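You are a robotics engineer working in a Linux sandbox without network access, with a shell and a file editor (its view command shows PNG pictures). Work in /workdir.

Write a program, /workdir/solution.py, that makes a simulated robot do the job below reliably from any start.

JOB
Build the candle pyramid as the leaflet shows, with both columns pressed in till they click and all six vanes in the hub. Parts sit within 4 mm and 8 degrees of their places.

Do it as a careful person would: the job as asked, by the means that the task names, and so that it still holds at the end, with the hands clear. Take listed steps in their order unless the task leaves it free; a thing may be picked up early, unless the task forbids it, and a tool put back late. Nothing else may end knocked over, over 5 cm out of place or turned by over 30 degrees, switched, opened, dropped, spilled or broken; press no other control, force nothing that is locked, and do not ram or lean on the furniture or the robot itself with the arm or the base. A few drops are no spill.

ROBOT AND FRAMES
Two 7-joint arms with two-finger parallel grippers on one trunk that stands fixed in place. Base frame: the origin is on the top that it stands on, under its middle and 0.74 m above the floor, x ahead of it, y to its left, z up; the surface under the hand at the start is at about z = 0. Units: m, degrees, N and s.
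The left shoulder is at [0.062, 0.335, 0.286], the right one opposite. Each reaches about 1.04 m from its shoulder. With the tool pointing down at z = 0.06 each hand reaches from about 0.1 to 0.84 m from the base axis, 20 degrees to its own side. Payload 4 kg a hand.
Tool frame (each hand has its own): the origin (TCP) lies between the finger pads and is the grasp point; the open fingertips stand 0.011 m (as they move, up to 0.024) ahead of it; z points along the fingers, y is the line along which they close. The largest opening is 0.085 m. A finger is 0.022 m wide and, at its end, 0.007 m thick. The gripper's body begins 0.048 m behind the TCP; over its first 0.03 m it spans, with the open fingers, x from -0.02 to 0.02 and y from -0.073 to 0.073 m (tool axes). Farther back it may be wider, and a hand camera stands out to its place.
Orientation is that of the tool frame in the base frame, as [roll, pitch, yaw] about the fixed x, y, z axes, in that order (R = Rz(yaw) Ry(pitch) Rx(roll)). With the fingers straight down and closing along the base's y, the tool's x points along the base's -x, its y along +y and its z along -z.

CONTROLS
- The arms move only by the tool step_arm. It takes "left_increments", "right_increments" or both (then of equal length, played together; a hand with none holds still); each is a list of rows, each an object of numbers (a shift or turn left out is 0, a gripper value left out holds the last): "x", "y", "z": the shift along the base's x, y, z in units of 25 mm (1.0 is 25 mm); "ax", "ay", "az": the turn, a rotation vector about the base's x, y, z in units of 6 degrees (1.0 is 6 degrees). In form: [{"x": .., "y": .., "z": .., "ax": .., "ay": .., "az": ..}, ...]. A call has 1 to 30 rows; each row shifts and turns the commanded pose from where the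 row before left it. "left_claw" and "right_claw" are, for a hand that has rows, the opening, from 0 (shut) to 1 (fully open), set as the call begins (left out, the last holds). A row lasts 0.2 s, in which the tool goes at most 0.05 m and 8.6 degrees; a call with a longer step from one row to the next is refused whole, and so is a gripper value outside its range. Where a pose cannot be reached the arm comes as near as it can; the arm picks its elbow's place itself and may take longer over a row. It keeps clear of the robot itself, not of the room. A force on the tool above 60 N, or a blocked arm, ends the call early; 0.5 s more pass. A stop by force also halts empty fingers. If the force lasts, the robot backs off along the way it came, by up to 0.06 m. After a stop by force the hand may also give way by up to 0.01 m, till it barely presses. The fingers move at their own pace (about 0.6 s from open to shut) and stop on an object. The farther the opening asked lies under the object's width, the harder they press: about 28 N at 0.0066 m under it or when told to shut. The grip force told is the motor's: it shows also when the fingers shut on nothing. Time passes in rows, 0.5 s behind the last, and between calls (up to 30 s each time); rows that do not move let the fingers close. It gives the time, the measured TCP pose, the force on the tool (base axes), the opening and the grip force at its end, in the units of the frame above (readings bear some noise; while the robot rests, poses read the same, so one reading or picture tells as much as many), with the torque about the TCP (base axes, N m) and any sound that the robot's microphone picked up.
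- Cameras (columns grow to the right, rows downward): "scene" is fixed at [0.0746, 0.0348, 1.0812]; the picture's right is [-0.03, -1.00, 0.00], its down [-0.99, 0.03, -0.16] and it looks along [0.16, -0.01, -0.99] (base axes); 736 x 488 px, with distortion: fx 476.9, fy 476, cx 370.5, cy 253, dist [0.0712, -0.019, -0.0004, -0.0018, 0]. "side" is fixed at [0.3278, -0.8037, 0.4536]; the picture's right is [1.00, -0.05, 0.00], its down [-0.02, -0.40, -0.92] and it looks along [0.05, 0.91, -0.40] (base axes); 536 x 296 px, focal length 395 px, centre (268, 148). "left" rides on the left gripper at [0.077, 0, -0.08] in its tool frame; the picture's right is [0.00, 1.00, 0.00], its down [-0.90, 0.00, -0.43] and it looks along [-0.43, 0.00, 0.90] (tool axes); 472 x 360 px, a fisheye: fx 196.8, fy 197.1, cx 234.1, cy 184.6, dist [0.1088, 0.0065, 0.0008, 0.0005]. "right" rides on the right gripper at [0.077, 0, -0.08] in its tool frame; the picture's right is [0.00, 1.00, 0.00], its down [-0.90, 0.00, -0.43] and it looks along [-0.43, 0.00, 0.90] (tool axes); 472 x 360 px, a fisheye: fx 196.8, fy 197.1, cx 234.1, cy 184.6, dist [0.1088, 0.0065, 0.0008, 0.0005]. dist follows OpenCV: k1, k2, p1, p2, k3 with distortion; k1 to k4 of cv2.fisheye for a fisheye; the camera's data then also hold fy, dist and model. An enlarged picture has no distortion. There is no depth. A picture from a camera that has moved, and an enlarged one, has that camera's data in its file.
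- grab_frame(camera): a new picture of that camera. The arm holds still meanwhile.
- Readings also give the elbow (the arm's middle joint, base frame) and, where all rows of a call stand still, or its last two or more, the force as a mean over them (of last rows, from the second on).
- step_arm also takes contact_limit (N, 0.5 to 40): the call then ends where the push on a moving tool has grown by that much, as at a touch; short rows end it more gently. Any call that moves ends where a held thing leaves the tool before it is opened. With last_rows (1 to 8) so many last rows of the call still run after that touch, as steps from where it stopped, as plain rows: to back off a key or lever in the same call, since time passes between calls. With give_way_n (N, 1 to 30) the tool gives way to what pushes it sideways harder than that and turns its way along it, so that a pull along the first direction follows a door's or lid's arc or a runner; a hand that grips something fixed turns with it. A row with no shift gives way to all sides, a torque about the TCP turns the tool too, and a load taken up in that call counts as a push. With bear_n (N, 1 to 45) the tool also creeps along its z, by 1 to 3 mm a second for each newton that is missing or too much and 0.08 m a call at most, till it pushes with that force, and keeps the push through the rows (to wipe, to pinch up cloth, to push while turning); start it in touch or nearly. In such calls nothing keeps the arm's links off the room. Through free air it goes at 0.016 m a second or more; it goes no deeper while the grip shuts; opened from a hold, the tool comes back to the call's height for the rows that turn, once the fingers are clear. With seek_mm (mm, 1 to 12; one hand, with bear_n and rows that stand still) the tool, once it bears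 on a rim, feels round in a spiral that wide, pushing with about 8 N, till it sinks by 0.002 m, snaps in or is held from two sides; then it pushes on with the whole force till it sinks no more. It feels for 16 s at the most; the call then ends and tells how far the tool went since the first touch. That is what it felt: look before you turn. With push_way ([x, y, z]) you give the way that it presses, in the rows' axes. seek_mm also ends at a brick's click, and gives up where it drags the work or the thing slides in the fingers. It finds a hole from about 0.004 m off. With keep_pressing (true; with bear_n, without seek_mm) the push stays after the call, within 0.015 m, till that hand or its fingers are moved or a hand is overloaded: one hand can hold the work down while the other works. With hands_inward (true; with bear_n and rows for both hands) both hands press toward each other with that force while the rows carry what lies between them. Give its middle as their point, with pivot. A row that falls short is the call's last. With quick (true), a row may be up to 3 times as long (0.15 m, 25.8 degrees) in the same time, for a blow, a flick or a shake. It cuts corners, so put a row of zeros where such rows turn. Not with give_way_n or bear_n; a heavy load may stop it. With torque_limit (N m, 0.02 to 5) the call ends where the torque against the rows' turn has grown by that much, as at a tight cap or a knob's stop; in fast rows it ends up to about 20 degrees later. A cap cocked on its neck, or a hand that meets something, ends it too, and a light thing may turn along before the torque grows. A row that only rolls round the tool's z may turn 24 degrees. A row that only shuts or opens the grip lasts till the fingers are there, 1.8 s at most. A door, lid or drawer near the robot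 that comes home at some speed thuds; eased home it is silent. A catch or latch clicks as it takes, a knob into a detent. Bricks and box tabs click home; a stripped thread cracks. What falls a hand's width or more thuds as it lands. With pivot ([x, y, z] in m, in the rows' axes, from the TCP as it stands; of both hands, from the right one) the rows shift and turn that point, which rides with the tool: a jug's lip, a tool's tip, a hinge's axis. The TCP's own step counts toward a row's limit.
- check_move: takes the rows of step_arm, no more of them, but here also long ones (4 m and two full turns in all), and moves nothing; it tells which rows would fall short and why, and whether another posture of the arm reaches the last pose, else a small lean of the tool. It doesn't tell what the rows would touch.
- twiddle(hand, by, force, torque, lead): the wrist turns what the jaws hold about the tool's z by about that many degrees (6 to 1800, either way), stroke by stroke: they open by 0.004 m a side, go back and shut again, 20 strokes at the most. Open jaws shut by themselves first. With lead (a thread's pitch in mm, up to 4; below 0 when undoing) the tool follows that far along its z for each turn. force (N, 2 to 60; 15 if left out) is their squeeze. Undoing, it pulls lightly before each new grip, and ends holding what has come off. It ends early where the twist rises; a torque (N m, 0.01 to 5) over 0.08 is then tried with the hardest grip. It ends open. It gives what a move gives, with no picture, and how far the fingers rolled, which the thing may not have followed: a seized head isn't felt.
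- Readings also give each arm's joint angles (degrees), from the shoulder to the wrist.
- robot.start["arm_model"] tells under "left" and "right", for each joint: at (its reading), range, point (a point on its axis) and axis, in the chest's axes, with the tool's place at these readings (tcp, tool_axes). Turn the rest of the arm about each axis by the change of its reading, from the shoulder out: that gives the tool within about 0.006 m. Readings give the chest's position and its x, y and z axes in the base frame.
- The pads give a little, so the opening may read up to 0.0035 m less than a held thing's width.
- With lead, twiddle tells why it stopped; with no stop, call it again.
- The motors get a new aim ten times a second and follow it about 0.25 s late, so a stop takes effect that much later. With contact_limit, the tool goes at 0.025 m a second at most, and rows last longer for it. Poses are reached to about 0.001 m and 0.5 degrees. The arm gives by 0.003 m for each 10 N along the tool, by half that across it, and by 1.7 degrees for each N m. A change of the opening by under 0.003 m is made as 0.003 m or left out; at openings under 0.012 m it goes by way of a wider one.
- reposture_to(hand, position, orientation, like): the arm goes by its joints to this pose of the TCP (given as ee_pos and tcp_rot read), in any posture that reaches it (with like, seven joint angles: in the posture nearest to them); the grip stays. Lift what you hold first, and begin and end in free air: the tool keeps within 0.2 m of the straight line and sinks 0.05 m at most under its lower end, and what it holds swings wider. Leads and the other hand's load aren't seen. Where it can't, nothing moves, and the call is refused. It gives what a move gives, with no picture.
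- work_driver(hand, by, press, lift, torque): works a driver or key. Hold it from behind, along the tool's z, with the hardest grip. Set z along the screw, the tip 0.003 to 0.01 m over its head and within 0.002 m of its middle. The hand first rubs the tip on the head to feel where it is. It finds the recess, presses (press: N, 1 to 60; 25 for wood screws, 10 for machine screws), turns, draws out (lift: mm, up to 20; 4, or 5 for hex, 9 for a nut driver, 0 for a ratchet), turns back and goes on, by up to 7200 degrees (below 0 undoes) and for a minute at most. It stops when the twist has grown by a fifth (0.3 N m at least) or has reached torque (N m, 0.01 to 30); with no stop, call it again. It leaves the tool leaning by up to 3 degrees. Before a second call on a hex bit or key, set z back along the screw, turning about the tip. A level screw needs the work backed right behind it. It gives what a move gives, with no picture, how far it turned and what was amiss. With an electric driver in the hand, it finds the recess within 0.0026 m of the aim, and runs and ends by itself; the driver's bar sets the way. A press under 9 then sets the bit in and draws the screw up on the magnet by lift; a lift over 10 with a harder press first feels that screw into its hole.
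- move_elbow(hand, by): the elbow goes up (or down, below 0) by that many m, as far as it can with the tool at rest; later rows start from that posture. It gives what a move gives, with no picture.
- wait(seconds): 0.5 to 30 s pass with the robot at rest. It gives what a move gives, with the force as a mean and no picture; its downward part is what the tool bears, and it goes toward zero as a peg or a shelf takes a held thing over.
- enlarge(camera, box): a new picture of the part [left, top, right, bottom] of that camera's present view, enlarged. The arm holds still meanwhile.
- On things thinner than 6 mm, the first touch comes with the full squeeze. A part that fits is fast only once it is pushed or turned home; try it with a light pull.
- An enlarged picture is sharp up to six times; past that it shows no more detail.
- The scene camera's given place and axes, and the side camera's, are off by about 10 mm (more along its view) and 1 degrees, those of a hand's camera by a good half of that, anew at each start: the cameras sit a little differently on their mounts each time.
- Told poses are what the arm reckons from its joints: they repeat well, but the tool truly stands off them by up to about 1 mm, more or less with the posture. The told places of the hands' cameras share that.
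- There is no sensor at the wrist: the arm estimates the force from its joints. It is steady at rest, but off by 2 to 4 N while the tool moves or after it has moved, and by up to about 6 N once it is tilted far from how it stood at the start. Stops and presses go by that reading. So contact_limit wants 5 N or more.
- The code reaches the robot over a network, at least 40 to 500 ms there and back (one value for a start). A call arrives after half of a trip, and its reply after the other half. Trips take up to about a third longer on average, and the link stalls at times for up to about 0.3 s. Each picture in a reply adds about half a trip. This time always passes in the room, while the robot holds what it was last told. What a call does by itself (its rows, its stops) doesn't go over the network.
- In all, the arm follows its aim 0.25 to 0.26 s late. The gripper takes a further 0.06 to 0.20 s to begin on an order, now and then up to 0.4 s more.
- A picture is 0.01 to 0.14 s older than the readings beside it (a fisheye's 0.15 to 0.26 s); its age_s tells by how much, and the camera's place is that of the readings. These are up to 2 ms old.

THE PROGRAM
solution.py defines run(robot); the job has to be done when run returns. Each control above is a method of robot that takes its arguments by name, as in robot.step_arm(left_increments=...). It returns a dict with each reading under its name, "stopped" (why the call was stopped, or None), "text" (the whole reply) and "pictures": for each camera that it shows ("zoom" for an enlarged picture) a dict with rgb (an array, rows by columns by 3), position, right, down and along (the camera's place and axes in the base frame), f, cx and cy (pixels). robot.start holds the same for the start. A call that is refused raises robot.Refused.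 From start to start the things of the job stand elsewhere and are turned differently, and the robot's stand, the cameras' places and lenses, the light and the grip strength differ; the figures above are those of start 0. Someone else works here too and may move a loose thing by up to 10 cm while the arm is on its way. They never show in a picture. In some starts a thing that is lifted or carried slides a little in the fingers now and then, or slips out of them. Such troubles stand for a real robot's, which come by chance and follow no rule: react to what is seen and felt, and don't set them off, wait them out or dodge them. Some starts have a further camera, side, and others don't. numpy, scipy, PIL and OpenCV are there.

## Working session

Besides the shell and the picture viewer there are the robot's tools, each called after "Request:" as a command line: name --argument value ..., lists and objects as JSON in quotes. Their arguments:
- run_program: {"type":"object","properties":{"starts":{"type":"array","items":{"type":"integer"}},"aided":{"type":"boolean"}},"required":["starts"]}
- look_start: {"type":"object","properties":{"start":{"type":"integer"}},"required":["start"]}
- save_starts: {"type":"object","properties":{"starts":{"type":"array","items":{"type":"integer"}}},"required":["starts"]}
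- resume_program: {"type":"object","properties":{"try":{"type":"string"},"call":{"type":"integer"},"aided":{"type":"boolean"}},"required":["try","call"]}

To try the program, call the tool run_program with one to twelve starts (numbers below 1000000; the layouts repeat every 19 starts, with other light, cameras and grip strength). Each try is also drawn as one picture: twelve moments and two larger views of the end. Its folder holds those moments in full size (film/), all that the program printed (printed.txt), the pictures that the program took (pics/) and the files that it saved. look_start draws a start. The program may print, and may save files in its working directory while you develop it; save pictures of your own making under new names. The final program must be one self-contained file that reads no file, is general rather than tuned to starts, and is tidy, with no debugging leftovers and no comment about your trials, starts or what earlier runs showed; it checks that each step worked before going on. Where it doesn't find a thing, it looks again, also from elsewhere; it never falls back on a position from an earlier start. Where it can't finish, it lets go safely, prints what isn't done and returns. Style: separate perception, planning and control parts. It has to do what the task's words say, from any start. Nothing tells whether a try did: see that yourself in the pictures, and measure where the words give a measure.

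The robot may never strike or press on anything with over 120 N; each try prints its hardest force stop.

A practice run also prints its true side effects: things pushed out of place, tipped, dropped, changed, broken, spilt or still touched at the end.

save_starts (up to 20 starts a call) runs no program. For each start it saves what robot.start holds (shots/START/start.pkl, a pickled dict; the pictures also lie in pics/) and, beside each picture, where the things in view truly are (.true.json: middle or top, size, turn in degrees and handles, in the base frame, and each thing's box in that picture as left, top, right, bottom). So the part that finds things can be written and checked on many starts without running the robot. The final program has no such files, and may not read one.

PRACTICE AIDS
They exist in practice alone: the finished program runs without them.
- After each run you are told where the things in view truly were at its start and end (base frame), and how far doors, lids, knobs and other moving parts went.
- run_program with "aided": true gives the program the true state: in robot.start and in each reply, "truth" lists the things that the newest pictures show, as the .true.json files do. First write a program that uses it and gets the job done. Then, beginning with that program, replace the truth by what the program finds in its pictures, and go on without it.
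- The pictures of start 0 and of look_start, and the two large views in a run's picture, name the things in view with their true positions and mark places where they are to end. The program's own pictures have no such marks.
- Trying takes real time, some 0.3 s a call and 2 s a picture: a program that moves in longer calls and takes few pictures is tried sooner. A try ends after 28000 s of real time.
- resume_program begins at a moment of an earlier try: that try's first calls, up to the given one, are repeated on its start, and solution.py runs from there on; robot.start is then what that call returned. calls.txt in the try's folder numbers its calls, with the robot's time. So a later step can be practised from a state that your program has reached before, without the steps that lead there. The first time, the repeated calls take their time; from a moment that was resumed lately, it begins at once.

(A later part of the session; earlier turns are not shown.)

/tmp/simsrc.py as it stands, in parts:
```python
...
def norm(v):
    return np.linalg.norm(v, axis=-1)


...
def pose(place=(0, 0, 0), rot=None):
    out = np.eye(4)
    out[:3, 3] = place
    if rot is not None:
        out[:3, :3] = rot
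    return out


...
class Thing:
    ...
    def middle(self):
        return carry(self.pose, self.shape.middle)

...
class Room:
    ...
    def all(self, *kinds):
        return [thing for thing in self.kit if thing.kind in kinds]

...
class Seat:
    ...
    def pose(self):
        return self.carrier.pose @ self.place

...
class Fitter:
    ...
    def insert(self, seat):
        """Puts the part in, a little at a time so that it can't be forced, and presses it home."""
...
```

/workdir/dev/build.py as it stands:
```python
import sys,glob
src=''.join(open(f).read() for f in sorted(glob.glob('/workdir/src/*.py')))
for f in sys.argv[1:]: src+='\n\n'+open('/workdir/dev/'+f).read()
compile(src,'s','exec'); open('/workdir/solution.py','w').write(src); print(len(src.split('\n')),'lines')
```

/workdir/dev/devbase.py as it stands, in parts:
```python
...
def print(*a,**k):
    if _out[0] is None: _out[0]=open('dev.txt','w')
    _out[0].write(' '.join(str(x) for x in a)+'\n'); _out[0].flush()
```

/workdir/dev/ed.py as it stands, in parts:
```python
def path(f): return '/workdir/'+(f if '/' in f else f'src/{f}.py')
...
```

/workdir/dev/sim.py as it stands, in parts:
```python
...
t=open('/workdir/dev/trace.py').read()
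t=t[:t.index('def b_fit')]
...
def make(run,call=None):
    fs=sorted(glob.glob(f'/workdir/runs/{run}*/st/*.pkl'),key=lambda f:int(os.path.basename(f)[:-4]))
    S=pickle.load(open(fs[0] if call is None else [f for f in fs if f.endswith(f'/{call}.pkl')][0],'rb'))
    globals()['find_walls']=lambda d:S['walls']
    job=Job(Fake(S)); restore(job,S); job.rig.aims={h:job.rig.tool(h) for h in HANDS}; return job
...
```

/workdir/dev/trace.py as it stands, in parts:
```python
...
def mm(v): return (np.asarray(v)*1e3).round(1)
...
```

View /workdir/view/a.png

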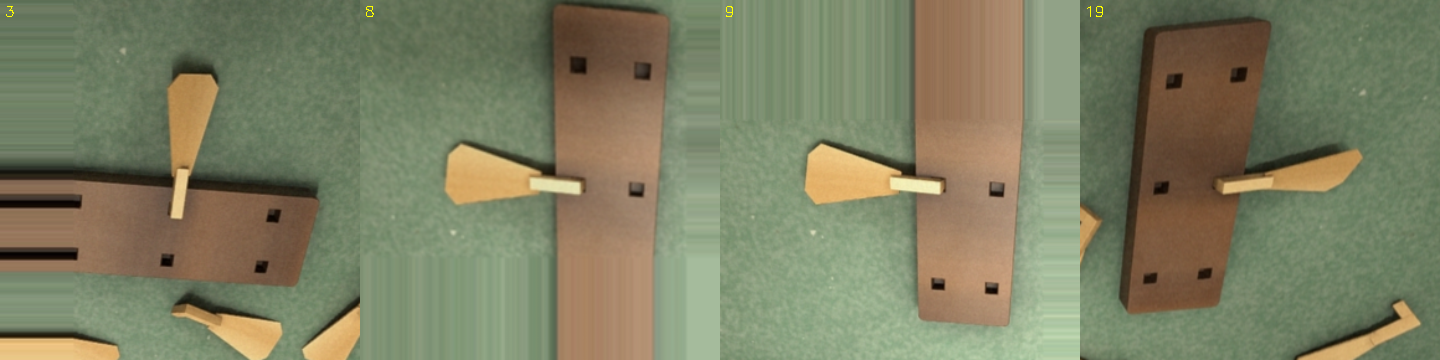

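```bash
cd /workdir; cat src/k_scout.py
```

```text
# ======================================================================================================================
# Control 2: taking pictures to keep track of the things
# ======================================================================================================================

BOARDS = ("base", "holder", "rack")
OVERVIEWS = (("left", 0.25, 90), ("right", 0.85, -90), ("left", 0.35, 0), ("right", 0.78, 0), ("left", 0.5, 170),
             ("right", 0.65, -170))
ROUND_VIEWS = (("left", 115, 22), ("right", -115, 22), ("left", 55, 45), ("right", -55, 45))


class Scout:
    """Finds the things, and measures them from close by."""

    def __init__(self, rig, room, mover):
        self.rig, self.room, self.mover, self.mats = rig, room, mover, {}

    def _overview(self, turned_by):
        """Pictures of the whole work top from both hands."""
        pictures = []
        for hand, from_left, side in OVERVIEWS:
            if self.mover.aim(hand, self.room.spot(0.42, from_left), views_about(side + turned_by, 74, 0.46)):
                pictures += [self.rig.picture(hand, [x, y, x + 150, y + 125]) for x in (90, 228) for y in (0, 110)]
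        if {picture.hand for picture in pictures} != set(HANDS):
            raise Setback("the cameras found no view of the work top")
        return pictures

    def _nearest_hand(self, place):
        return min(HANDS, key=lambda hand: abs(norm(self.rig.arms[hand].shoulder[:2] - place[:2]) - 0.35))

    def _views_of(self, place, radius, views, **doubt):
        """Pictures of what lies round a place, from some (hand, heading, elevation, distance)."""
        pictures = []
        for hand, *view in views:
            if norm((self.rig.tool(other_hand(hand))[:3, 3] - place) * [1, 1, 0.5]) < 0.2:
                self.mover.park(other_hand(hand))
            if self.mover.aim(hand, place, views_about(*view)):
                pictures.append(self.rig.picture_of(hand, place[None], radius, **doubt))
        return pictures

    def _bounds(self):
        return self.room.spot(0.79, 1.25), self.room.spot(-0.03, -0.04)

    def first_survey(self, turned_by):
        """Finds the boards, calibrates the cameras on them, and then finds the parts, the walls and the clutter."""
        rig, room, pictures = self.rig, self.room, self._overview(turned_by)
        self.mats = {hand: mat_colour([p for p in pictures if p.hand == hand]) for hand in HANDS}
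        volume = Volume(pictures, self.mats, *self._bounds(), top=0.025)
        guesses = {kind: proposals[0][1] for kind in BOARDS if (proposals := volume.propose(kind, 3))}
        close = "base" in guesses and self._views_of(guesses["base"][:3, 3], 0.15, [
            (hand, side + turned_by, 55, 0.44) for hand, side in (("right", -110), ("right", -10), ("left", 110), ("left", 10))])
        if not close:
            raise Setback("the base wasn't seen")
        pictures += close
        for views_of_base in (close[-1:], close):
            boards = [examine(kind, guess, views_of_base if kind == "base" else pictures, self.mats, (), (14, 14, 0.2),
                              (0.1, 0.1, 5)) for kind, guess in guesses.items()]
            lenses, offsets, support = calibrate(pictures, boards)
            guesses = {board.kind: board.pose for board in boards}
        if support < 0.6:
            raise Setback("the cameras couldn't be calibrated")
        rig.lenses, rig.offsets = {hand: lens.value for hand, lens in lenses.items()}, offsets
        for board in boards:
            if board.score > 0.5:
                room.enter(board)
        volume = Volume(pictures, self.mats, *self._bounds())
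        self._find_lost(volume, pictures)
        room.walls = walls_round(volume.mat())
        feet = [(MAST, np.eye(4)), *((PILLAR, pose(arm.shoulder * [1, 1, 0])) for arm in rig.arms.values())]
        room.clutter = volume.clutter(room.blockers() + feet, room.walls)

    def _find_lost(self, volume, pictures):
        """Gives the lost things that some pictures show, entered in the room."""
        room = self.room
        wanted = collections.Counter(thing.kind for thing in room.lost)
        return [room.enter(found) for found in find_parts(volume, pictures, self.mats, wanted, room.things, room.lost)]

    def _study_knob(self, knob, pictures):
        """Finds which way the hole of a knob that may have rolled points, from some pictures and more from all round."""
        views = [(self._nearest_hand(knob.middle), side, 40, 0.29) for side in (45, 135, -135, -45)]
        pictures = [picture for picture in pictures if picture.shows(picture.project(knob.middle), 30)][:4]
        pictures += self._views_of(knob.middle, 0.015, views, shift=0.8)
        self.room.move(knob, knob_pose(knob, pictures, self.room.blockers(knob)))

    def _update(self, pictures, low, high):
        """Checks the loose things in a box against some pictures, and looks there for the lost ones."""
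        room = self.room
        for thing in (t for t in room.things if t.state == LOOSE):
            if (low[:2] < thing.middle[:2]).all() and (thing.middle[:2] < high[:2]).all():
                seen = examine(thing.kind, thing.pose, pictures, self.mats, room.blockers(thing), (3, 3, 1), 2, spun=True)
                if seen.score > 0.5:
                    room.move(thing, polish(seen, pictures, self.mats, room.blockers(thing)).pose)
                elif seen.score > 0:
                    room.lose(thing)
        for thing in self._find_lost(Volume(pictures, self.mats, low, high), pictures):
            if thing.kind == "knob":
                self._study_knob(thing, pictures)

    def survey(self, turned_by=0.0):
        self._update(self._overview(turned_by), *self._bounds())

    def search(self, place, turned_by=0.0):
        """Looks for lost things round a place on the top."""
        place = place * [1, 1, 0]
        views = [(self._nearest_hand(place), side + turned_by, 66, 0.42) for side in (-120, 0, 120)]
        pictures = self._views_of(place, 0.17, views)
        if len(pictures) > 1:
            self._update(pictures, place - 0.16, place + 0.16)

    def confirm(self, hand, part):
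        """Measures a part anew from a hand that hovers over it; whether it was there.

        A part that has been missed before, and then found there again, needn't show as well.
        """
        shape, picture = part.shape, self.rig.picture_of(hand, part.corners, 0.012, shift=(0.2, 0.2, 5))
        place = Unknown(part.pose @ pose(shape.middle), (2, 2, 0.7), (1.5, 1.5, 6))
        sighting = Sighting(picture, shape, [place, pose(-shape.middle)], self.room.blockers(part))
        part.score = fit([sighting], [place, picture.wobble], 0.01) * min(1.0, 0.5 + colour_support([sighting], self.mats))
        if part.score < max(0.4, 0.65 - 0.13 * part.misses):
            part.misses += 1
            return False
        self.room.move(part, place.value @ pose(-shape.middle))
        return True

    def watch(self, hand, part, stage, used=()):
        """Puts the free hand's camera where it sees how a part meets its seat; whether that could be done.

        It keeps away from the places of the eyes that have been used.
        """
        rig, watcher, mouths = self.rig, other_hand(hand), stage.mouths()
        shown = [(thing.shape, thing.pose) for thing in (part, *stage.guides)]
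        scene = mouths, rig.camera(hand)[:3, 3], used, shown, self.room.blockers(part, *stage.guides) + rig.cover(watcher)[1:]
        views, present = watch_views(self.mover.within_reach(watcher), *scene), carry(inverse(rig.camera(watcher)), mouths.mean(0))
        if views and norm(present) < 0.36 and angle_between(present, turn(X, 16) @ Z) < 14:
            if watch_cost(rig.camera(watcher)[:3, 3], *scene) < 25 + min(view[3] for view in views):
                return True
        return self.mover.aim(watcher, mouths.mean(0), views)

    def measure(self, part, chain, stage, places, hands, reach, guesses):
        """Fits a part, placed by a chain, together with its seat to new pictures; the first hand is the one that works.

        The guesses are further values to try for the chain's unknown.
        Gives the support of the part, of the seat's guides, and of these with all that carries them.
        """
        points = np.vstack([stage.mouths(), carry(part.pose, MOUTHS.get(part.kind, np.zeros((1, 3))) * MM)])
        pictures = [self.rig.picture_of(hand, points, 0.03, shift=shift, twist=twist)
                    for hand, shift, twist in zip(hands, (0.3, 0.8), (0.05, 0.15))]
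        own = [Sighting(picture, part.shape, chain, self.room.blockers(part)) for picture in pictures]
        place, = (link for link in chain if isinstance(link, Unknown))
        fit_from([place.value, *guesses], own, place)
        supports = places.fit(self.room, stage.guides, pictures, reach, own, [place], part)
        return support_of(own), *supports

    def inspect(self, seats, turned_by=0.0):
        """Looks at the pyramid from all round, and books in some seats just the parts that are seen in them."""
        room, (base,) = self.room, self.room.all("base")
        pictures = self._views_of(carry(base.pose, 0.11 * Z), 0.135, [
            (hand, side + turned_by, elevation, 0.36) for hand, side, elevation in ROUND_VIEWS])
        if len(pictures) < 2:
            raise Setback("the cameras found no views of the pyramid")
        if Places([base]).fit(room, [base], pictures, 0.008)[0] < SEEN:
            room.lose(base)
            raise Setback("the pyramid isn't where it was")
        for carrier in (thing for thing in room.all("turntable", "hub") if thing.state == FITTED):
            self._inspect_spin(carrier, pictures)
        for seat in seats:
            if all(guide is base or guide.state == FITTED for guide in seat.stages[0].guides):
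                self._inspect_seat(seat, pictures)

    def _inspect_spin(self, carrier, pictures):
        """Finds how a part that can spin is turned, by its own edges and those of the parts in its holes."""
        room = self.room
        riders = [thing for thing in room.things if thing.carrier is carrier and thing.kind != "hub"]
        room.move(carrier, carrier.pose @ spin(best_turn(carrier, riders, pictures, room.blockers(carrier, *riders))))
        places = Places([carrier])
        riding = [Sighting(picture, rider.shape, [*places.chain(carrier), inverse(carrier.pose) @ rider.pose],
                           room.blockers(rider)) for rider in riders for picture in pictures]
        places.fit(room, [carrier], pictures, 0.002, riding)

    def _inspect_seat(self, seat, pictures):
        room, booked = self.room, seat.part
        near = [part for part in room.all(*seat.kinds) if part.state == LOST
                or part.state == LOOSE and norm(part.pose[:3, 3] - seat.pose[:3, 3]) < 0.015]
        for part in [booked] if booked else sorted(near, key=lambda p: p.state == LOST):
            place = Unknown(part.pose if booked else seat.nearest(seat.pose if part.pose is None else part.pose), 2, (3, 3, 4))
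            sightings = [Sighting(picture, part.shape, [place], room.blockers(part)) for picture in pictures]
            part.score = fit(sightings, [place], 0.003) * min(1.0, 0.4 + colour_support(sightings, self.mats))
            height = seat.height_of(place.value, 1.8 if booked else 1.0)
            if sum(len(s.points) for s in sightings) < 40:
                return
            if height is not None and part.score > (0.3 if booked else 0.55):
                room.move(part, place.value)
                seat.book(part)
                seat.pushes_due = int(height > max(seat.leeway, 2.2 * MM) or (part.kind == "column" and not booked))
                return
        if booked:
            room.lose(booked)
```

```bash
cd /workdir; cat src/f_find.py
```

```text
# ======================================================================================================================
# Perception 3: finding the parts by their colours, and checking them by their edges
# ======================================================================================================================

COLOURS = ("mat", "wood", "brown", "red", "green", "white")


def ramp(value, low, high):
    return np.clip((value - low) / (high - low), 0, 1)


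def mat_colour(pictures):
    """The mat's colour as one camera shows it."""
    rgb = np.vstack([picture.smooth[::4, ::4].reshape(-1, 3) for picture in pictures]) / Picture.GRAIN
    green = (rgb[:, 1] > 1.03 * rgb[:, 0]) & (rgb[:, 1] > 1.06 * rgb[:, 2]) & (rgb[:, 1] > 50)
    return np.median(rgb[green], 0) if green.any() else np.array([128.0, 150.0, 123.0])


def colour_shares(rgb, mat):
    """How much some colours look like each of COLOURS, from 0 to 1."""
    clipped = ramp(rgb.max(-1), 236, 250)
    red, green, blue = np.moveaxis(rgb * (np.array([0.85, 1, 0.82]) / mat).astype(np.float32), -1, 0)
    top = np.maximum(np.maximum(red, green), blue) + 0.03
    warm, yellow = (red - green) / top, (green - blue) / top
    scarlet = ramp(warm, 0.14, 0.26) * ramp(yellow - 0.3 * warm, 0.06, 0.0)
    timber = ramp(warm, -0.03, 0.04) * ramp(warm + yellow, 0.12, 0.24) * (1 - scarlet)
    pale = ramp(yellow - warm + 0.3 * (top - 1.2), -0.04, 0.08)
    fir = ramp(warm, -0.22, -0.32)
    return np.stack([ramp(warm, -0.03, -0.08) * (1 - fir) * ramp(yellow, 0.02, 0.08) * (1 - clipped),
                     np.maximum(timber * pale, clipped * (1 - scarlet) * ramp(warm, 0.2, 0.12)),
                     timber * (1 - pale), scarlet, fir,
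                     np.maximum(ramp(warm, -0.09, -0.04), clipped) * ramp(yellow + np.maximum(warm, 0), 0.26, 0.16)
                     * ramp(top, 0.25, 0.45)], -1)


class Volume:
    """The colours that some pictures show, on average, through each cell of a box over the mat."""

    CELL, LEVEL = 2.5 * MM, 5 * MM

    def __init__(self, pictures, mats, low, high, top=0.155):
        self.low, self.count = np.array(low[:2]), np.ceil((np.array(high[:2]) - low[:2]) / self.CELL).astype(int)
        self.heights = np.arange(0, top, self.LEVEL)
        images = []
        for picture in pictures:
            shares = colour_shares(picture.smooth / np.float32(Picture.GRAIN), mats[picture.hand])
            clear = ~picture.covered()[..., None]
            images.append((np.dstack([shares, clear]) * clear * 255).astype(np.uint8))
        self.colours = np.zeros((len(self.heights), *self.count, len(COLOURS)), np.uint8)
        self.free, self.seen = (np.zeros(self.colours.shape[:3], bool) for _ in range(2))
        for level, height in enumerate(self.heights):
            total = np.zeros((*self.count, len(COLOURS) + 1), np.uint16)
            for picture, image in zip(pictures, images):
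                flat = self._flatten(picture, image, height)
                total += flat
                self.free[level] |= flat[..., 0] > 200
            self.seen[level] = total[..., -1] > 200
            self.colours[level] = total[..., :-1] * np.float32(255) / np.maximum(total[..., -1:], 300)

    def _flatten(self, picture, image, height):
        """An image of a picture, laid on the cells of one level."""
        cells = np.array([[0, self.CELL, self.low[0]], [self.CELL, 0, self.low[1]], [0, 0, height], [0, 0, 1]])
        lens = np.array([[picture.focal, 0, picture.centre[0]], [0, picture.focal, picture.centre[1]], [0, 0, 1]])
        return cv2.warpPerspective(image, lens @ through(picture.chain)[:3] @ cells, self.count[::-1].tolist(),
                                   flags=cv2.INTER_LINEAR | cv2.WARP_INVERSE_MAP)

    def places(self, cells, height=0.0):
        return np.column_stack([self.low + cells * self.CELL, np.broadcast_to(height, len(cells))])

    def mat(self):
        """Points of the bare mat."""
        return self.places(np.argwhere(ndimage.binary_opening(self.colours[0, ..., 0] > 150, iterations=2)))

    def share(self, cells, points, colours):
        """For each cell, how much some points round it show their colours."""
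        steps = np.round(points / [self.CELL, self.CELL, self.LEVEL]).astype(int)
        x, y = (np.clip(cells[:, k, None] + steps[:, k], 0, self.count[k] - 1) for k in (0, 1))
        return self.colours[np.clip(steps[:, 2], 0, len(self.heights) - 1), x, y, colours] / np.float32(255)

    def propose(self, kind, most):
        """The poses in which the colours best match a kind of part, as (match, pose)."""
        found = []
        for roll, pitch in RESTS[kind]:
            period = 360 if pitch % 180 else OUTLINE_PERIODS.get(kind, 1)
            for level in (0.0,) if kind in ("base", "holder", "rack") else (0.0, 0.009, 0.018):
                found += self._match(SHAPES[kind], resting(kind, roll, pitch, level), period, most, 1 - 3 * level)
        return sorted(found, key=lambda entry: -entry[0])

    def _match(self, shape, rest, period, most, worth):
        inner, outer, colours, weights = template(shape, rest)
        key = np.flatnonzero(colours == np.bincount(colours).argmax())
        anchor = key[(norm(inner[key, :2]) - 0.01 * inner[key, 2]).argmin()]
        level = min(round(inner[anchor, 2] / self.LEVEL), len(self.heights) - 1)
        stride = 1 if shape.radius < 0.03 else 2 if shape.radius < 0.11 else 3
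        marks = np.argwhere(self.colours[level, ::stride, ::stride, colours[anchor]] > 90) * stride
        best, yaws = np.zeros(self.count, np.float32), np.zeros(self.count, np.float32)
        for yaw in np.arange(0, period, 15 if shape.radius < 0.03 else 7.5):
            inside, outside = inner @ turn(Z, yaw).T, outer @ turn(Z, yaw).T
            cells = np.clip(marks - np.round(inside[anchor, :2] / self.CELL).astype(int), 0, self.count - 1)
            cells = cells[self.share(cells, inside[::6], colours[::6]).mean(1) > 0.25]
            score = (self.share(cells, inside, colours) - 0.9 * self.share(cells, outside, colours)) @ weights
            better = score > best[tuple(cells.T)]
            best[tuple(cells[better].T)], yaws[tuple(cells[better].T)] = score[better], yaw
        peaks = np.argwhere((best > 0.2) & (best == ndimage.maximum_filter(best, 9)))
        peaks = peaks[np.argsort(-best[tuple(peaks.T)])[:most]]
        return [(worth * best[tuple(cell)], pose(place, turn(Z, yaws[tuple(cell)])) @ rest)
                for cell, place in zip(peaks, self.places(peaks))]

    def clutter(self, known, walls):
        """Points on all that stands on the mat and is none of the known (shape, pose). Leaflets lean on the back wall."""
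        places = self.places(np.argwhere(np.ones(self.count))).reshape(*self.count, 3)
        from_back, from_left = (offset - places @ normal for normal, offset in walls)
        taken = np.zeros(self.count, np.uint8)
        for shape, where in known:
            for solid in shape.solids:
                cells = (carry(where, solid.corners)[:, :2] - self.low) / self.CELL
                cv2.fillConvexPoly(taken, cv2.convexHull(cells[:, ::-1].round().astype(np.int32)), 1)
        ground = ~self.free[0] & self.seen[0] & (ndimage.distance_transform_edt(1 - taken) * self.CELL > 0.008)
        ground = ndimage.binary_opening(ground, np.ones((3, 3)))
        sheet = ndimage.uniform_filter(self.colours[0, ..., COLOURS.index("white")] / 255 * ground, 25) > 0.3
        sheet = np.maximum.accumulate(sheet & (from_back < 0.24), 0)
        ground |= ndimage.binary_erosion(sheet, iterations=8)
        paper = ndimage.binary_dilation(sheet, iterations=8) & ground
        tallest = np.where(paper, np.minimum(2.1 * self.CELL * np.cumsum(paper, 0) + 0.012, 0.28), 0.13)
        carved = np.where(self.free.any(0), self.free.argmax(0) * self.LEVEL, 1.0)
        heights = ndimage.grey_opening(np.minimum(tallest, np.where(sheet, 1.0, carved)) * ground, 3)
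        heights = ndimage.maximum_filter(heights, 2)[::2, ::2]
        full = heights[..., None] > np.arange(0, 0.29, self.LEVEL)
        inside = (np.minimum(from_back, from_left) > 0.012)[::2, ::2, None]
        cells = np.argwhere(full & ~ndimage.binary_erosion(full, border_value=1) & inside)
        return self.places(2 * cells[:, :2] - 0.5, (cells[:, 2] + 1) * self.LEVEL)


def template(shape, rest):
    """Points just inside and just outside a part's outline from above, with their colours and weights."""
    eye = carry(inverse(rest), 0.6 * Z)
    index, kinds = shape.candidates(eye)
    index = index[kinds == OUTLINE]
    index = index[::max(1, len(index) // 300)]
    index = index[~shape.hides(eye, shape.points[index], -0.04 * MM)]
    points, outward = carry(rest, shape.points[index]), unit(shape.outward[index] @ rest[:3, :3].T * [1, 1, 0])
    depth = np.clip(0.07 * shape.radius, 2.5 * MM, 6 * MM)
    inner, outer, owners = points - depth * outward, points + 1.5 * depth * outward, shape.owner[index]
    keep = np.flatnonzero(~shape.hides(eye, carry(inverse(rest), outer * [1, 1, 0]), 0.5 * MM))
    keep = keep[::max(1, len(keep) // 36)]
    middles = carry(rest, [solid.middle for solid in shape.solids])
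    inner, outer = np.vstack([inner[keep], middles]), np.vstack([outer[keep], outer[keep[np.arange(len(middles)) % len(keep)]]])
    names = [shape.solids[k].colour for k in [*owners[keep], *range(len(middles))]]
    usable = np.array([name in COLOURS for name in names]) & (inner[:, 2] < 0.15)
    colours = np.array([COLOURS.index(name) for name in itertools.compress(names, usable)])
    weights = 1 / np.sqrt(np.bincount(colours)[colours])
    return inner[usable], outer[usable], colours, weights / weights.sum()


def colour_support(sightings, mats):
    """How much the pictures show a shape's own colours just inside its outline."""
    shares = []
    for sighting in (s for s in sightings if len(s.points)):
        picture, shape = sighting.picture, sighting.shape
        names = [shape.solids[k].colour for k in shape.owner[sighting.index]]
        use = (sighting.kinds == OUTLINE) & np.isin(names, COLOURS)
        if use.any():
            inside = sighting.pixels[use] - sighting.normals[use] * max(2.0, 1.3 * MM * picture.focal / sighting.depth)
            looks = colour_shares(picture.sample(inside[None])[0], mats[picture.hand])
            looks[:, 1:3] = np.maximum(looks[:, 1:3], 0.7 * looks[:, 2:0:-1])
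            shares.append(looks[np.arange(use.sum()), [COLOURS.index(n) for n in itertools.compress(names, use)]])
    return float(np.concatenate(shares).mean()) if shares else 0.0


def best_spin(kind, guess, pictures, blockers):
    """A round part's pose, turned about its axis to where the pictures show its holes."""
    def agreement(angle):
        sightings = [Sighting(picture, SHAPES[kind], [guess @ spin(angle)], blockers) for picture in pictures]
        return sum(s.agreement(np.zeros((1, 2)))[0] * len(s.points) for s in sightings if s.trace() >= 12)
    return guess @ spin(max(np.arange(0, HOLE_PERIODS[kind], 4.0 if kind == "base" else 6.0), key=agreement))


def best_shift(sightings, thing, reach):
    """The shift of a thing, of up to reach along each axis, at which all pictures agree best with its edges."""
    steps = [np.arange(-(length // 0.002), length // 0.002 + 1) * 0.002 for length in reach]
    shifts, middle = np.stack(np.meshgrid(*steps), -1).reshape(-1, 3), thing.middle
    shifts = shifts[shifts[:, 2] >= min(0.0, -thing.corners[:, 2].min() - 2.5 * MM)]
    scores = sum(s.agreement(s.picture.project(middle + shifts) - s.picture.project(middle)) * len(s.points)
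                 for s in sightings)
    return shifts[scores.argmax()]


def floats(shape, where, others):
    """Whether a thing touches neither the mat nor any of some other (shape, pose)."""
    points = carry(where, shape.skin[::max(1, len(shape.skin) // 200)])
    return carry(where, shape.corners)[:, 2].min() > 3 * MM and not any(
        other.holds(carry(inverse(at), points), 3 * MM).any() for other, at in others
        if norm(carry(at, other.middle) - points[0]) < other.radius + 2 * shape.radius)


def examine(kind, guess, pictures, mats, blockers=(), reach=(7, 7, 9), twist=(8, 8, 10), spun=False):
    """Fits a part to pictures from afar, from a guess that is off by up to reach in mm and by about the twist.

    Its score tells how well edges and colours bear it out.
    """
    shape, middle = SHAPES[kind], carry(guess, SHAPES[kind].middle)
    sightings = [Sighting(picture, shape, [guess], blockers) for picture in pictures
                 if picture.shows(picture.project(middle), -shape.radius * picture.focal)]
    sightings = sorted((s for s in sightings if s.trace() >= 12), key=lambda s: -len(s.points))[:6]
    if not sightings:
        return Thing(kind, guess)
    guess = shifted(guess, best_shift(sightings, Thing(kind, guess), np.array(reach) * MM))
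    pictures = [sighting.picture for sighting in sightings]
    place = Unknown(guess @ pose(shape.middle), np.array(reach) / 2, twist)
    sightings = [Sighting(picture, shape, [place, pose(-shape.middle)], blockers) for picture in pictures]
    support = fit(sightings, [place], rounds=(6, 4.5, 3.5, 2.5))
    found = place.value @ pose(-shape.middle)
    if kind in HOLE_PERIODS and not spun and support > 0.25:
        return examine(kind, best_spin(kind, found, pictures[:3], blockers), pictures, mats, blockers, reach, twist, True)
    return Thing(kind, found, support * min(1.0, 0.2 + colour_support(sightings, mats)) * (1 - 0.2 * floats(shape, found, blockers)))


def levelled(thing):
    """The pose of a thing stood upright on the mat, if it nearly is so; else None."""
    lift = thing.middle[2] - thing.shape.middle[2]
    if thing.kind != "vane" and lean(thing.pose) < (25 if thing.kind == "knob" else 9) and lift < 2.5 * MM:
        rot = turn_onto(thing.pose[:3, 2], Z) @ thing.pose[:3, :3]
        return pose((thing.middle - rot @ thing.shape.middle) * [1, 1, 0], rot)
    return None


def polish(thing, pictures, mats, blockers):
    """Tries a vane the other way up and turned guesses for what fits poorly; what nearly stands on the mat is stood up."""
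    chance = np.random.default_rng(0)
    if thing.kind == "vane":
        flipped = examine("vane", thing.pose @ pose(0.0096 * Z, turn(X, 180)), pictures, mats, blockers)
        thing = max(thing, flipped, key=lambda t: t.score + 0.03 * t.pose[2, 2])
    for _ in range(10):
        if thing.score < 0.68:
            about = thing.pose @ pose(thing.shape.middle)
            step = np.concatenate([np.zeros(3), chance.normal(0, min(0.25, 0.007 / thing.shape.radius), 3)])
            guess = nudged(about, step) @ pose(-thing.shape.middle)
            thing = max(thing, examine(thing.kind, guess, pictures, mats, blockers), key=lambda t: t.score)
    guess = levelled(thing)
    if guess is not None and not any(shape.holds(carry(inverse(at), guess[None, :3, 3]), MM) for shape, at in blockers):
        standing = examine(thing.kind, guess, pictures, mats, blockers, (4, 4, 0.2), (0.1, 0.1, 5))
        if standing.score > 0.6 * thing.score:
            return replace(standing, score=max(standing.score, thing.score))
    lowest = thing.corners[:, 2].min()
    return replace(thing, pose=shifted(thing.pose, -lowest * Z)) if abs(lowest) < 2.5 * MM else thing


def hole_evidence(sighting, middle, ways):
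    """For each way that a knob's hole may point from its ball's middle, how much a picture speaks for or against it.

    A hole that faces the camera is a dark disc in a flat ring; seen from the side, the ring cuts a bit off the ball.
    """
    def colours(offsets):
        return np.moveaxis(sighting.picture.sample(sighting.picture.project(middle + offsets * MM)), -1, 0)

    sights = unit(sighting.picture.camera[:3, 3] - middle - KNOB_MIDDLE * MM * ways)
    facing, across = (ways * sights).sum(1), unit(np.cross(ways, sights))
    spokes = np.einsum("sk,knd->nsd", ring(1, 8)[:, :2], [across, np.cross(ways, across)])
    inner, outer = (colours(KNOB_MIDDLE * ways[:, None] + radius * spokes)[0] for radius in (1.9, 4.6))
    darker = np.sort(1 - (inner + 5) / (outer + 5), 1)[:, 1:4].mean(1)
    cut = KNOB_RADIUS - KNOB_MIDDLE * np.sqrt(1 - facing ** 2) - 5.5 * np.abs(facing)
    limbs = unit(np.cross(sights, across)[:, None] + np.array([[-0.2], [0], [0.2]]) * across[:, None])
    within, beyond = (ramp((red - green) / (red + green + 20), 0, 0.15).mean(1) for red, green, _ in
                      (colours((KNOB_RADIUS - depth)[:, None, None] * limbs) for depth in (cut + 0.8, cut / 2)))
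    evidence = (2 * ramp(facing, 0.1, 0.3) * np.maximum(darker - 0.15, -0.2)
                + ramp(cut, 0.6, 1.4) * (np.abs(facing) < 0.5) * (within - beyond - 0.55))
    return evidence * sighting.unblocked(middle + KNOB_MIDDLE * MM * ways)


def knob_pose(knob, pictures, blockers):
    """A knob's pose from close pictures taken all round it; it stands upright unless they show its hole elsewhere."""
    def fit_ball(way, reach):
        place = Unknown(pose(middle, turn_onto(-Z, way)), 2, 4)
        sightings = [Sighting(picture, knob.shape, [place, pose(-KNOB_MIDDLE * MM * Z)], blockers) for picture in pictures]
        fit(sightings, [place, *(picture.wobble for picture in pictures)], reach)
        return place.value, [sighting for sighting in sightings if sighting.support > SEEN]

    ways, middle = unit(np.random.default_rng(0).normal(size=(6000, 3))), knob.middle
    ball, sightings = fit_ball(-Z, 0.004)
    for _ in range(2):
        middle = ball[:3, 3]
        evidence = sum(hole_evidence(sighting, middle, ways) for sighting in sightings) - 0.12 * ways[:, 2]
        ball, sightings = fit_ball(ways[evidence.argmax()], 0.0)
    return pose(ball[:3, 3] - min(ball[2, 3], KNOB_MIDDLE * MM) * Z) if lean(ball) < 33 else ball @ pose(-KNOB_MIDDLE * MM * Z)


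def overlap(one, other):
    """Whether two things can't both be where they are."""
    if norm(one.middle - other.middle) > one.shape.radius + other.shape.radius:
        return False
    for a, b in ((one, other), (other, one)):
        points = carry(inverse(b.pose) @ a.pose, a.shape.skin[::max(1, len(a.shape.skin) // 200)])
        if b.shape.holds(points, 1.5 * MM).mean() > 0.33:
            return True
    return False


def best_of(things, wanted, known):
    """The best things, up to so many of each wanted kind, that stand neither in each other nor in the known ones."""
    kept = []
    for thing in sorted(things, key=lambda t: -t.score):
        if (sum(k.kind == thing.kind for k in kept) < wanted[thing.kind] and thing.corners[:, 2].min() > -4 * MM
                and not any(overlap(thing, k) for k in known + kept)):
            kept.append(thing)
    return kept


def find_parts(volume, pictures, mats, wanted, known, lost):
    """Up to so many things of each wanted kind that the pictures show besides the known ones, some perhaps where lost."""
    blockers = [(thing.shape, thing.pose) for thing in known]
    found = [examine(thing.kind, thing.pose, pictures, mats, blockers) for thing in lost if thing.pose is not None]
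    for kind, count in wanted.items():
        tried, others = [], known + [thing for thing in found if thing.score > 0.6]
        blockers = [(thing.shape, thing.pose) for thing in others]
        proposals = volume.propose(kind, count + 4)
        for match, guess in proposals:
            hunch = Thing(kind, guess)
            rivals = [(m, t) for m, t in tried if norm(t.middle - hunch.middle) < 0.02]
            sure = [t for _, t in tried if t.score > 0.7]
            if (len(rivals) >= 4 or any(match < 0.65 * m for m, _ in rivals) or len(tried) > 5 * count + 10
                    or (len(sure) >= 2 * count and match < 0.5 * proposals[0][0])
                    or any(overlap(hunch, other) for other in others)):
                continue
            tried.append((match, examine(kind, guess, pictures, mats, blockers)))
        found += [thing for _, thing in tried if thing.score > 0.25]
    found = best_of(found, wanted, known)
    found = [polish(thing, pictures, mats, [(t.shape, t.pose) for t in known + found if t is not thing]) for thing in found]
    return best_of([thing for thing in found if thing.score > 0.45], wanted, known)


def best_turn(carrier, riders, pictures, blockers):
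    """The angle by which a carrier has turned about its axis, going by the edges of itself and its riders."""
    def agreement(angle):
        sightings = [Sighting(picture, thing.shape, [swung(thing.pose, carrier.pose, angle)], blockers)
                     for picture in pictures for thing in (carrier, *riders)]
        return sum(s.agreement(np.zeros((1, 2)))[0] * len(s.points) for s in sightings if s.trace() >= 12)
    rough = max(np.arange(-180.0, 180.0, 6.0), key=lambda angle: agreement(angle) * (1 - 0.0002 * abs(angle)))
    return max(rough + np.arange(-3.0, 3.1, 1.5), key=agreement)


class Places:
    """Unknown poses for some things of the pyramid and for all that carries them, each on its carrier.

    Each is as doubtful as its play makes it, in mm and in degrees.
    """

    PLAY = {"base": ((1.5, 1.5, 0.5), (0.1, 0.1, 1)), "column": (0.3, (0.4, 0.4, 0.1)),
            "turntable": (0.4, (1.5, 1.5, 8)), "hub": (0.5, (1.5, 1.5, 8))}

    def __init__(self, things):
        self.unknowns = {}
        for thing in self.under(things):
            back = inverse(thing.carrier.pose) if thing.seat else np.eye(4)
            place = Unknown(back @ (thing.seat.nearest(thing.pose) if thing.seat else thing.pose), *self.PLAY[thing.kind])
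            place.value, self.unknowns[thing] = back @ thing.pose, place

    @staticmethod
    def under(things):
        return list(dict.fromkeys(link for thing in things for link in thing.lineage))

    def chain(self, thing):
        return [self.unknowns[link] for link in thing.lineage]

    def fit(self, room, guides, pictures, reach, also=(), unknowns=(), part=None):
        """Fits some guides and what carries them to pictures, from up to reach off, along with some more sightings.

        What is seen well is moved in the room. Gives the support of the guides, and that of all the things.
        """
        things, hidden_by = self.under(guides), [(part.shape, part.pose)] if part else []
        sightings = {thing: [Sighting(picture, thing.shape, self.chain(thing), room.blockers(thing, part) + hidden_by)
                             for picture in pictures] for thing in things}
        before, everything = {thing: self.unknowns[thing].value for thing in things}, sum(sightings.values(), [])
        for sighting in everything:
            sighting.slide(reach)
        fit([*also, *everything], [*unknowns, *map(self.unknowns.get, things), *(p.wobble for p in pictures)])
        for thing in things:
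            if support_of(everything) > SEEN:
                self.unknowns[thing].keep()
                room.move(thing, through(self.chain(thing)))
            else:
                self.unknowns[thing].value = before[thing]
        return support_of([s for guide in guides for s in sightings[guide]]), support_of(everything)


def calibrate(pictures, things):
    """Fits each hand's camera mount and each arm's offset to pictures of big things; mends the pictures' chains."""
    lenses = {hand: Unknown(inverse(MOUNT), 6, 0.7) for hand in HANDS}
    offsets = {hand: Unknown(np.eye(4), 0.7, 0.001) for hand in HANDS}
    places = [Unknown(thing.pose, (6, 6, 0.2), (0.03, 0.03, 4)) for thing in things]
    for picture in pictures:
        picture.chain = [picture.wobble, lenses[picture.hand], picture.chain[2], offsets[picture.hand]]
    sightings = [Sighting(picture, thing.shape, [place]) for picture in pictures for thing, place in zip(things, places)]
    sightings = [s for s in sightings if s.trace() > 60]
    unknowns = [*lenses.values(), *offsets.values(), *places, *{s.picture.wobble: 0 for s in sightings}]
    fit(sightings, unknowns, 0.016, (7, 5, 4))
    support = fit(sightings, unknowns)
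    for thing, place in zip(things, places):
        thing.pose = place.value
    return lenses, {hand: -offset.value[:3, 3] for hand, offset in offsets.items()}, support
```

```bash
cd /workdir/dev; cat > /tmp/q1.py <<'E'
import sys; sys.path.insert(0,'/workdir/dev')
from d6 import *
for r,c in (('018_start30',None),('sim_018_start30',506),('019_start49',None)):
    job=make(r,c)
    v=min(job.room.all('vane'),key=lambda t:norm(t.middle-[.303,.357,.02]))
    c=job.room.clutter; n=c[norm(c[:,:2]-v.middle[:2])<.08]; print(r,len(c),len(n),mm(n.min(0,initial=1)),mm(n.max(0,initial=0)),v.score, mm(v.pose[:3,3]),mm(v.middle))
E
python3 /tmp/q1.py; head -5 ../runs/018_start30/dev.txt; cat sv.py
```

```text
018_start30 28292 461 [230.9 281.    5. ] [370.9 331.   80. ] 0.6945612683058833 [300.7 314.9  23.7] [303.4 357.1  21.6]
sim_018_start30 28292 461 [230.9 281.    5. ] [370.9 331.   80. ] 0.6945612683058833 [300.7 314.9  23.7] [303.4 357.1  21.6]
019_start49 26233 0 [1000. 1000. 1000.] [0. 0. 0.] 0.8864852538501165 [301.3 314.   23.3] [304.2 356.2  21.1]
SURVEY t97 c48 lost [] ba23 ho34 ra13 tu95 hu98 ba99 co87 co82 va95 va94 va92 va91 va86 va69 ca98 ca95 ca95 ca94 tr79 tr71 to82 kn97 kn89 cpu 34
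END real 227 cpu 34 calls 48
def _adv(s): b_fit(s); return True
Job.advance=_adv; Job.finish=lambda s:None
```

```bash
cd /workdir; rm -f dev/resume.txt moves.pkl; python3 dev/build.py devbase.py trace.py; df -h /workdir | tail -1; du -sh runs
```

```text
3027 lines
/dev/vda        252G  5.7G   76G   7% /
4.2G	runs
```

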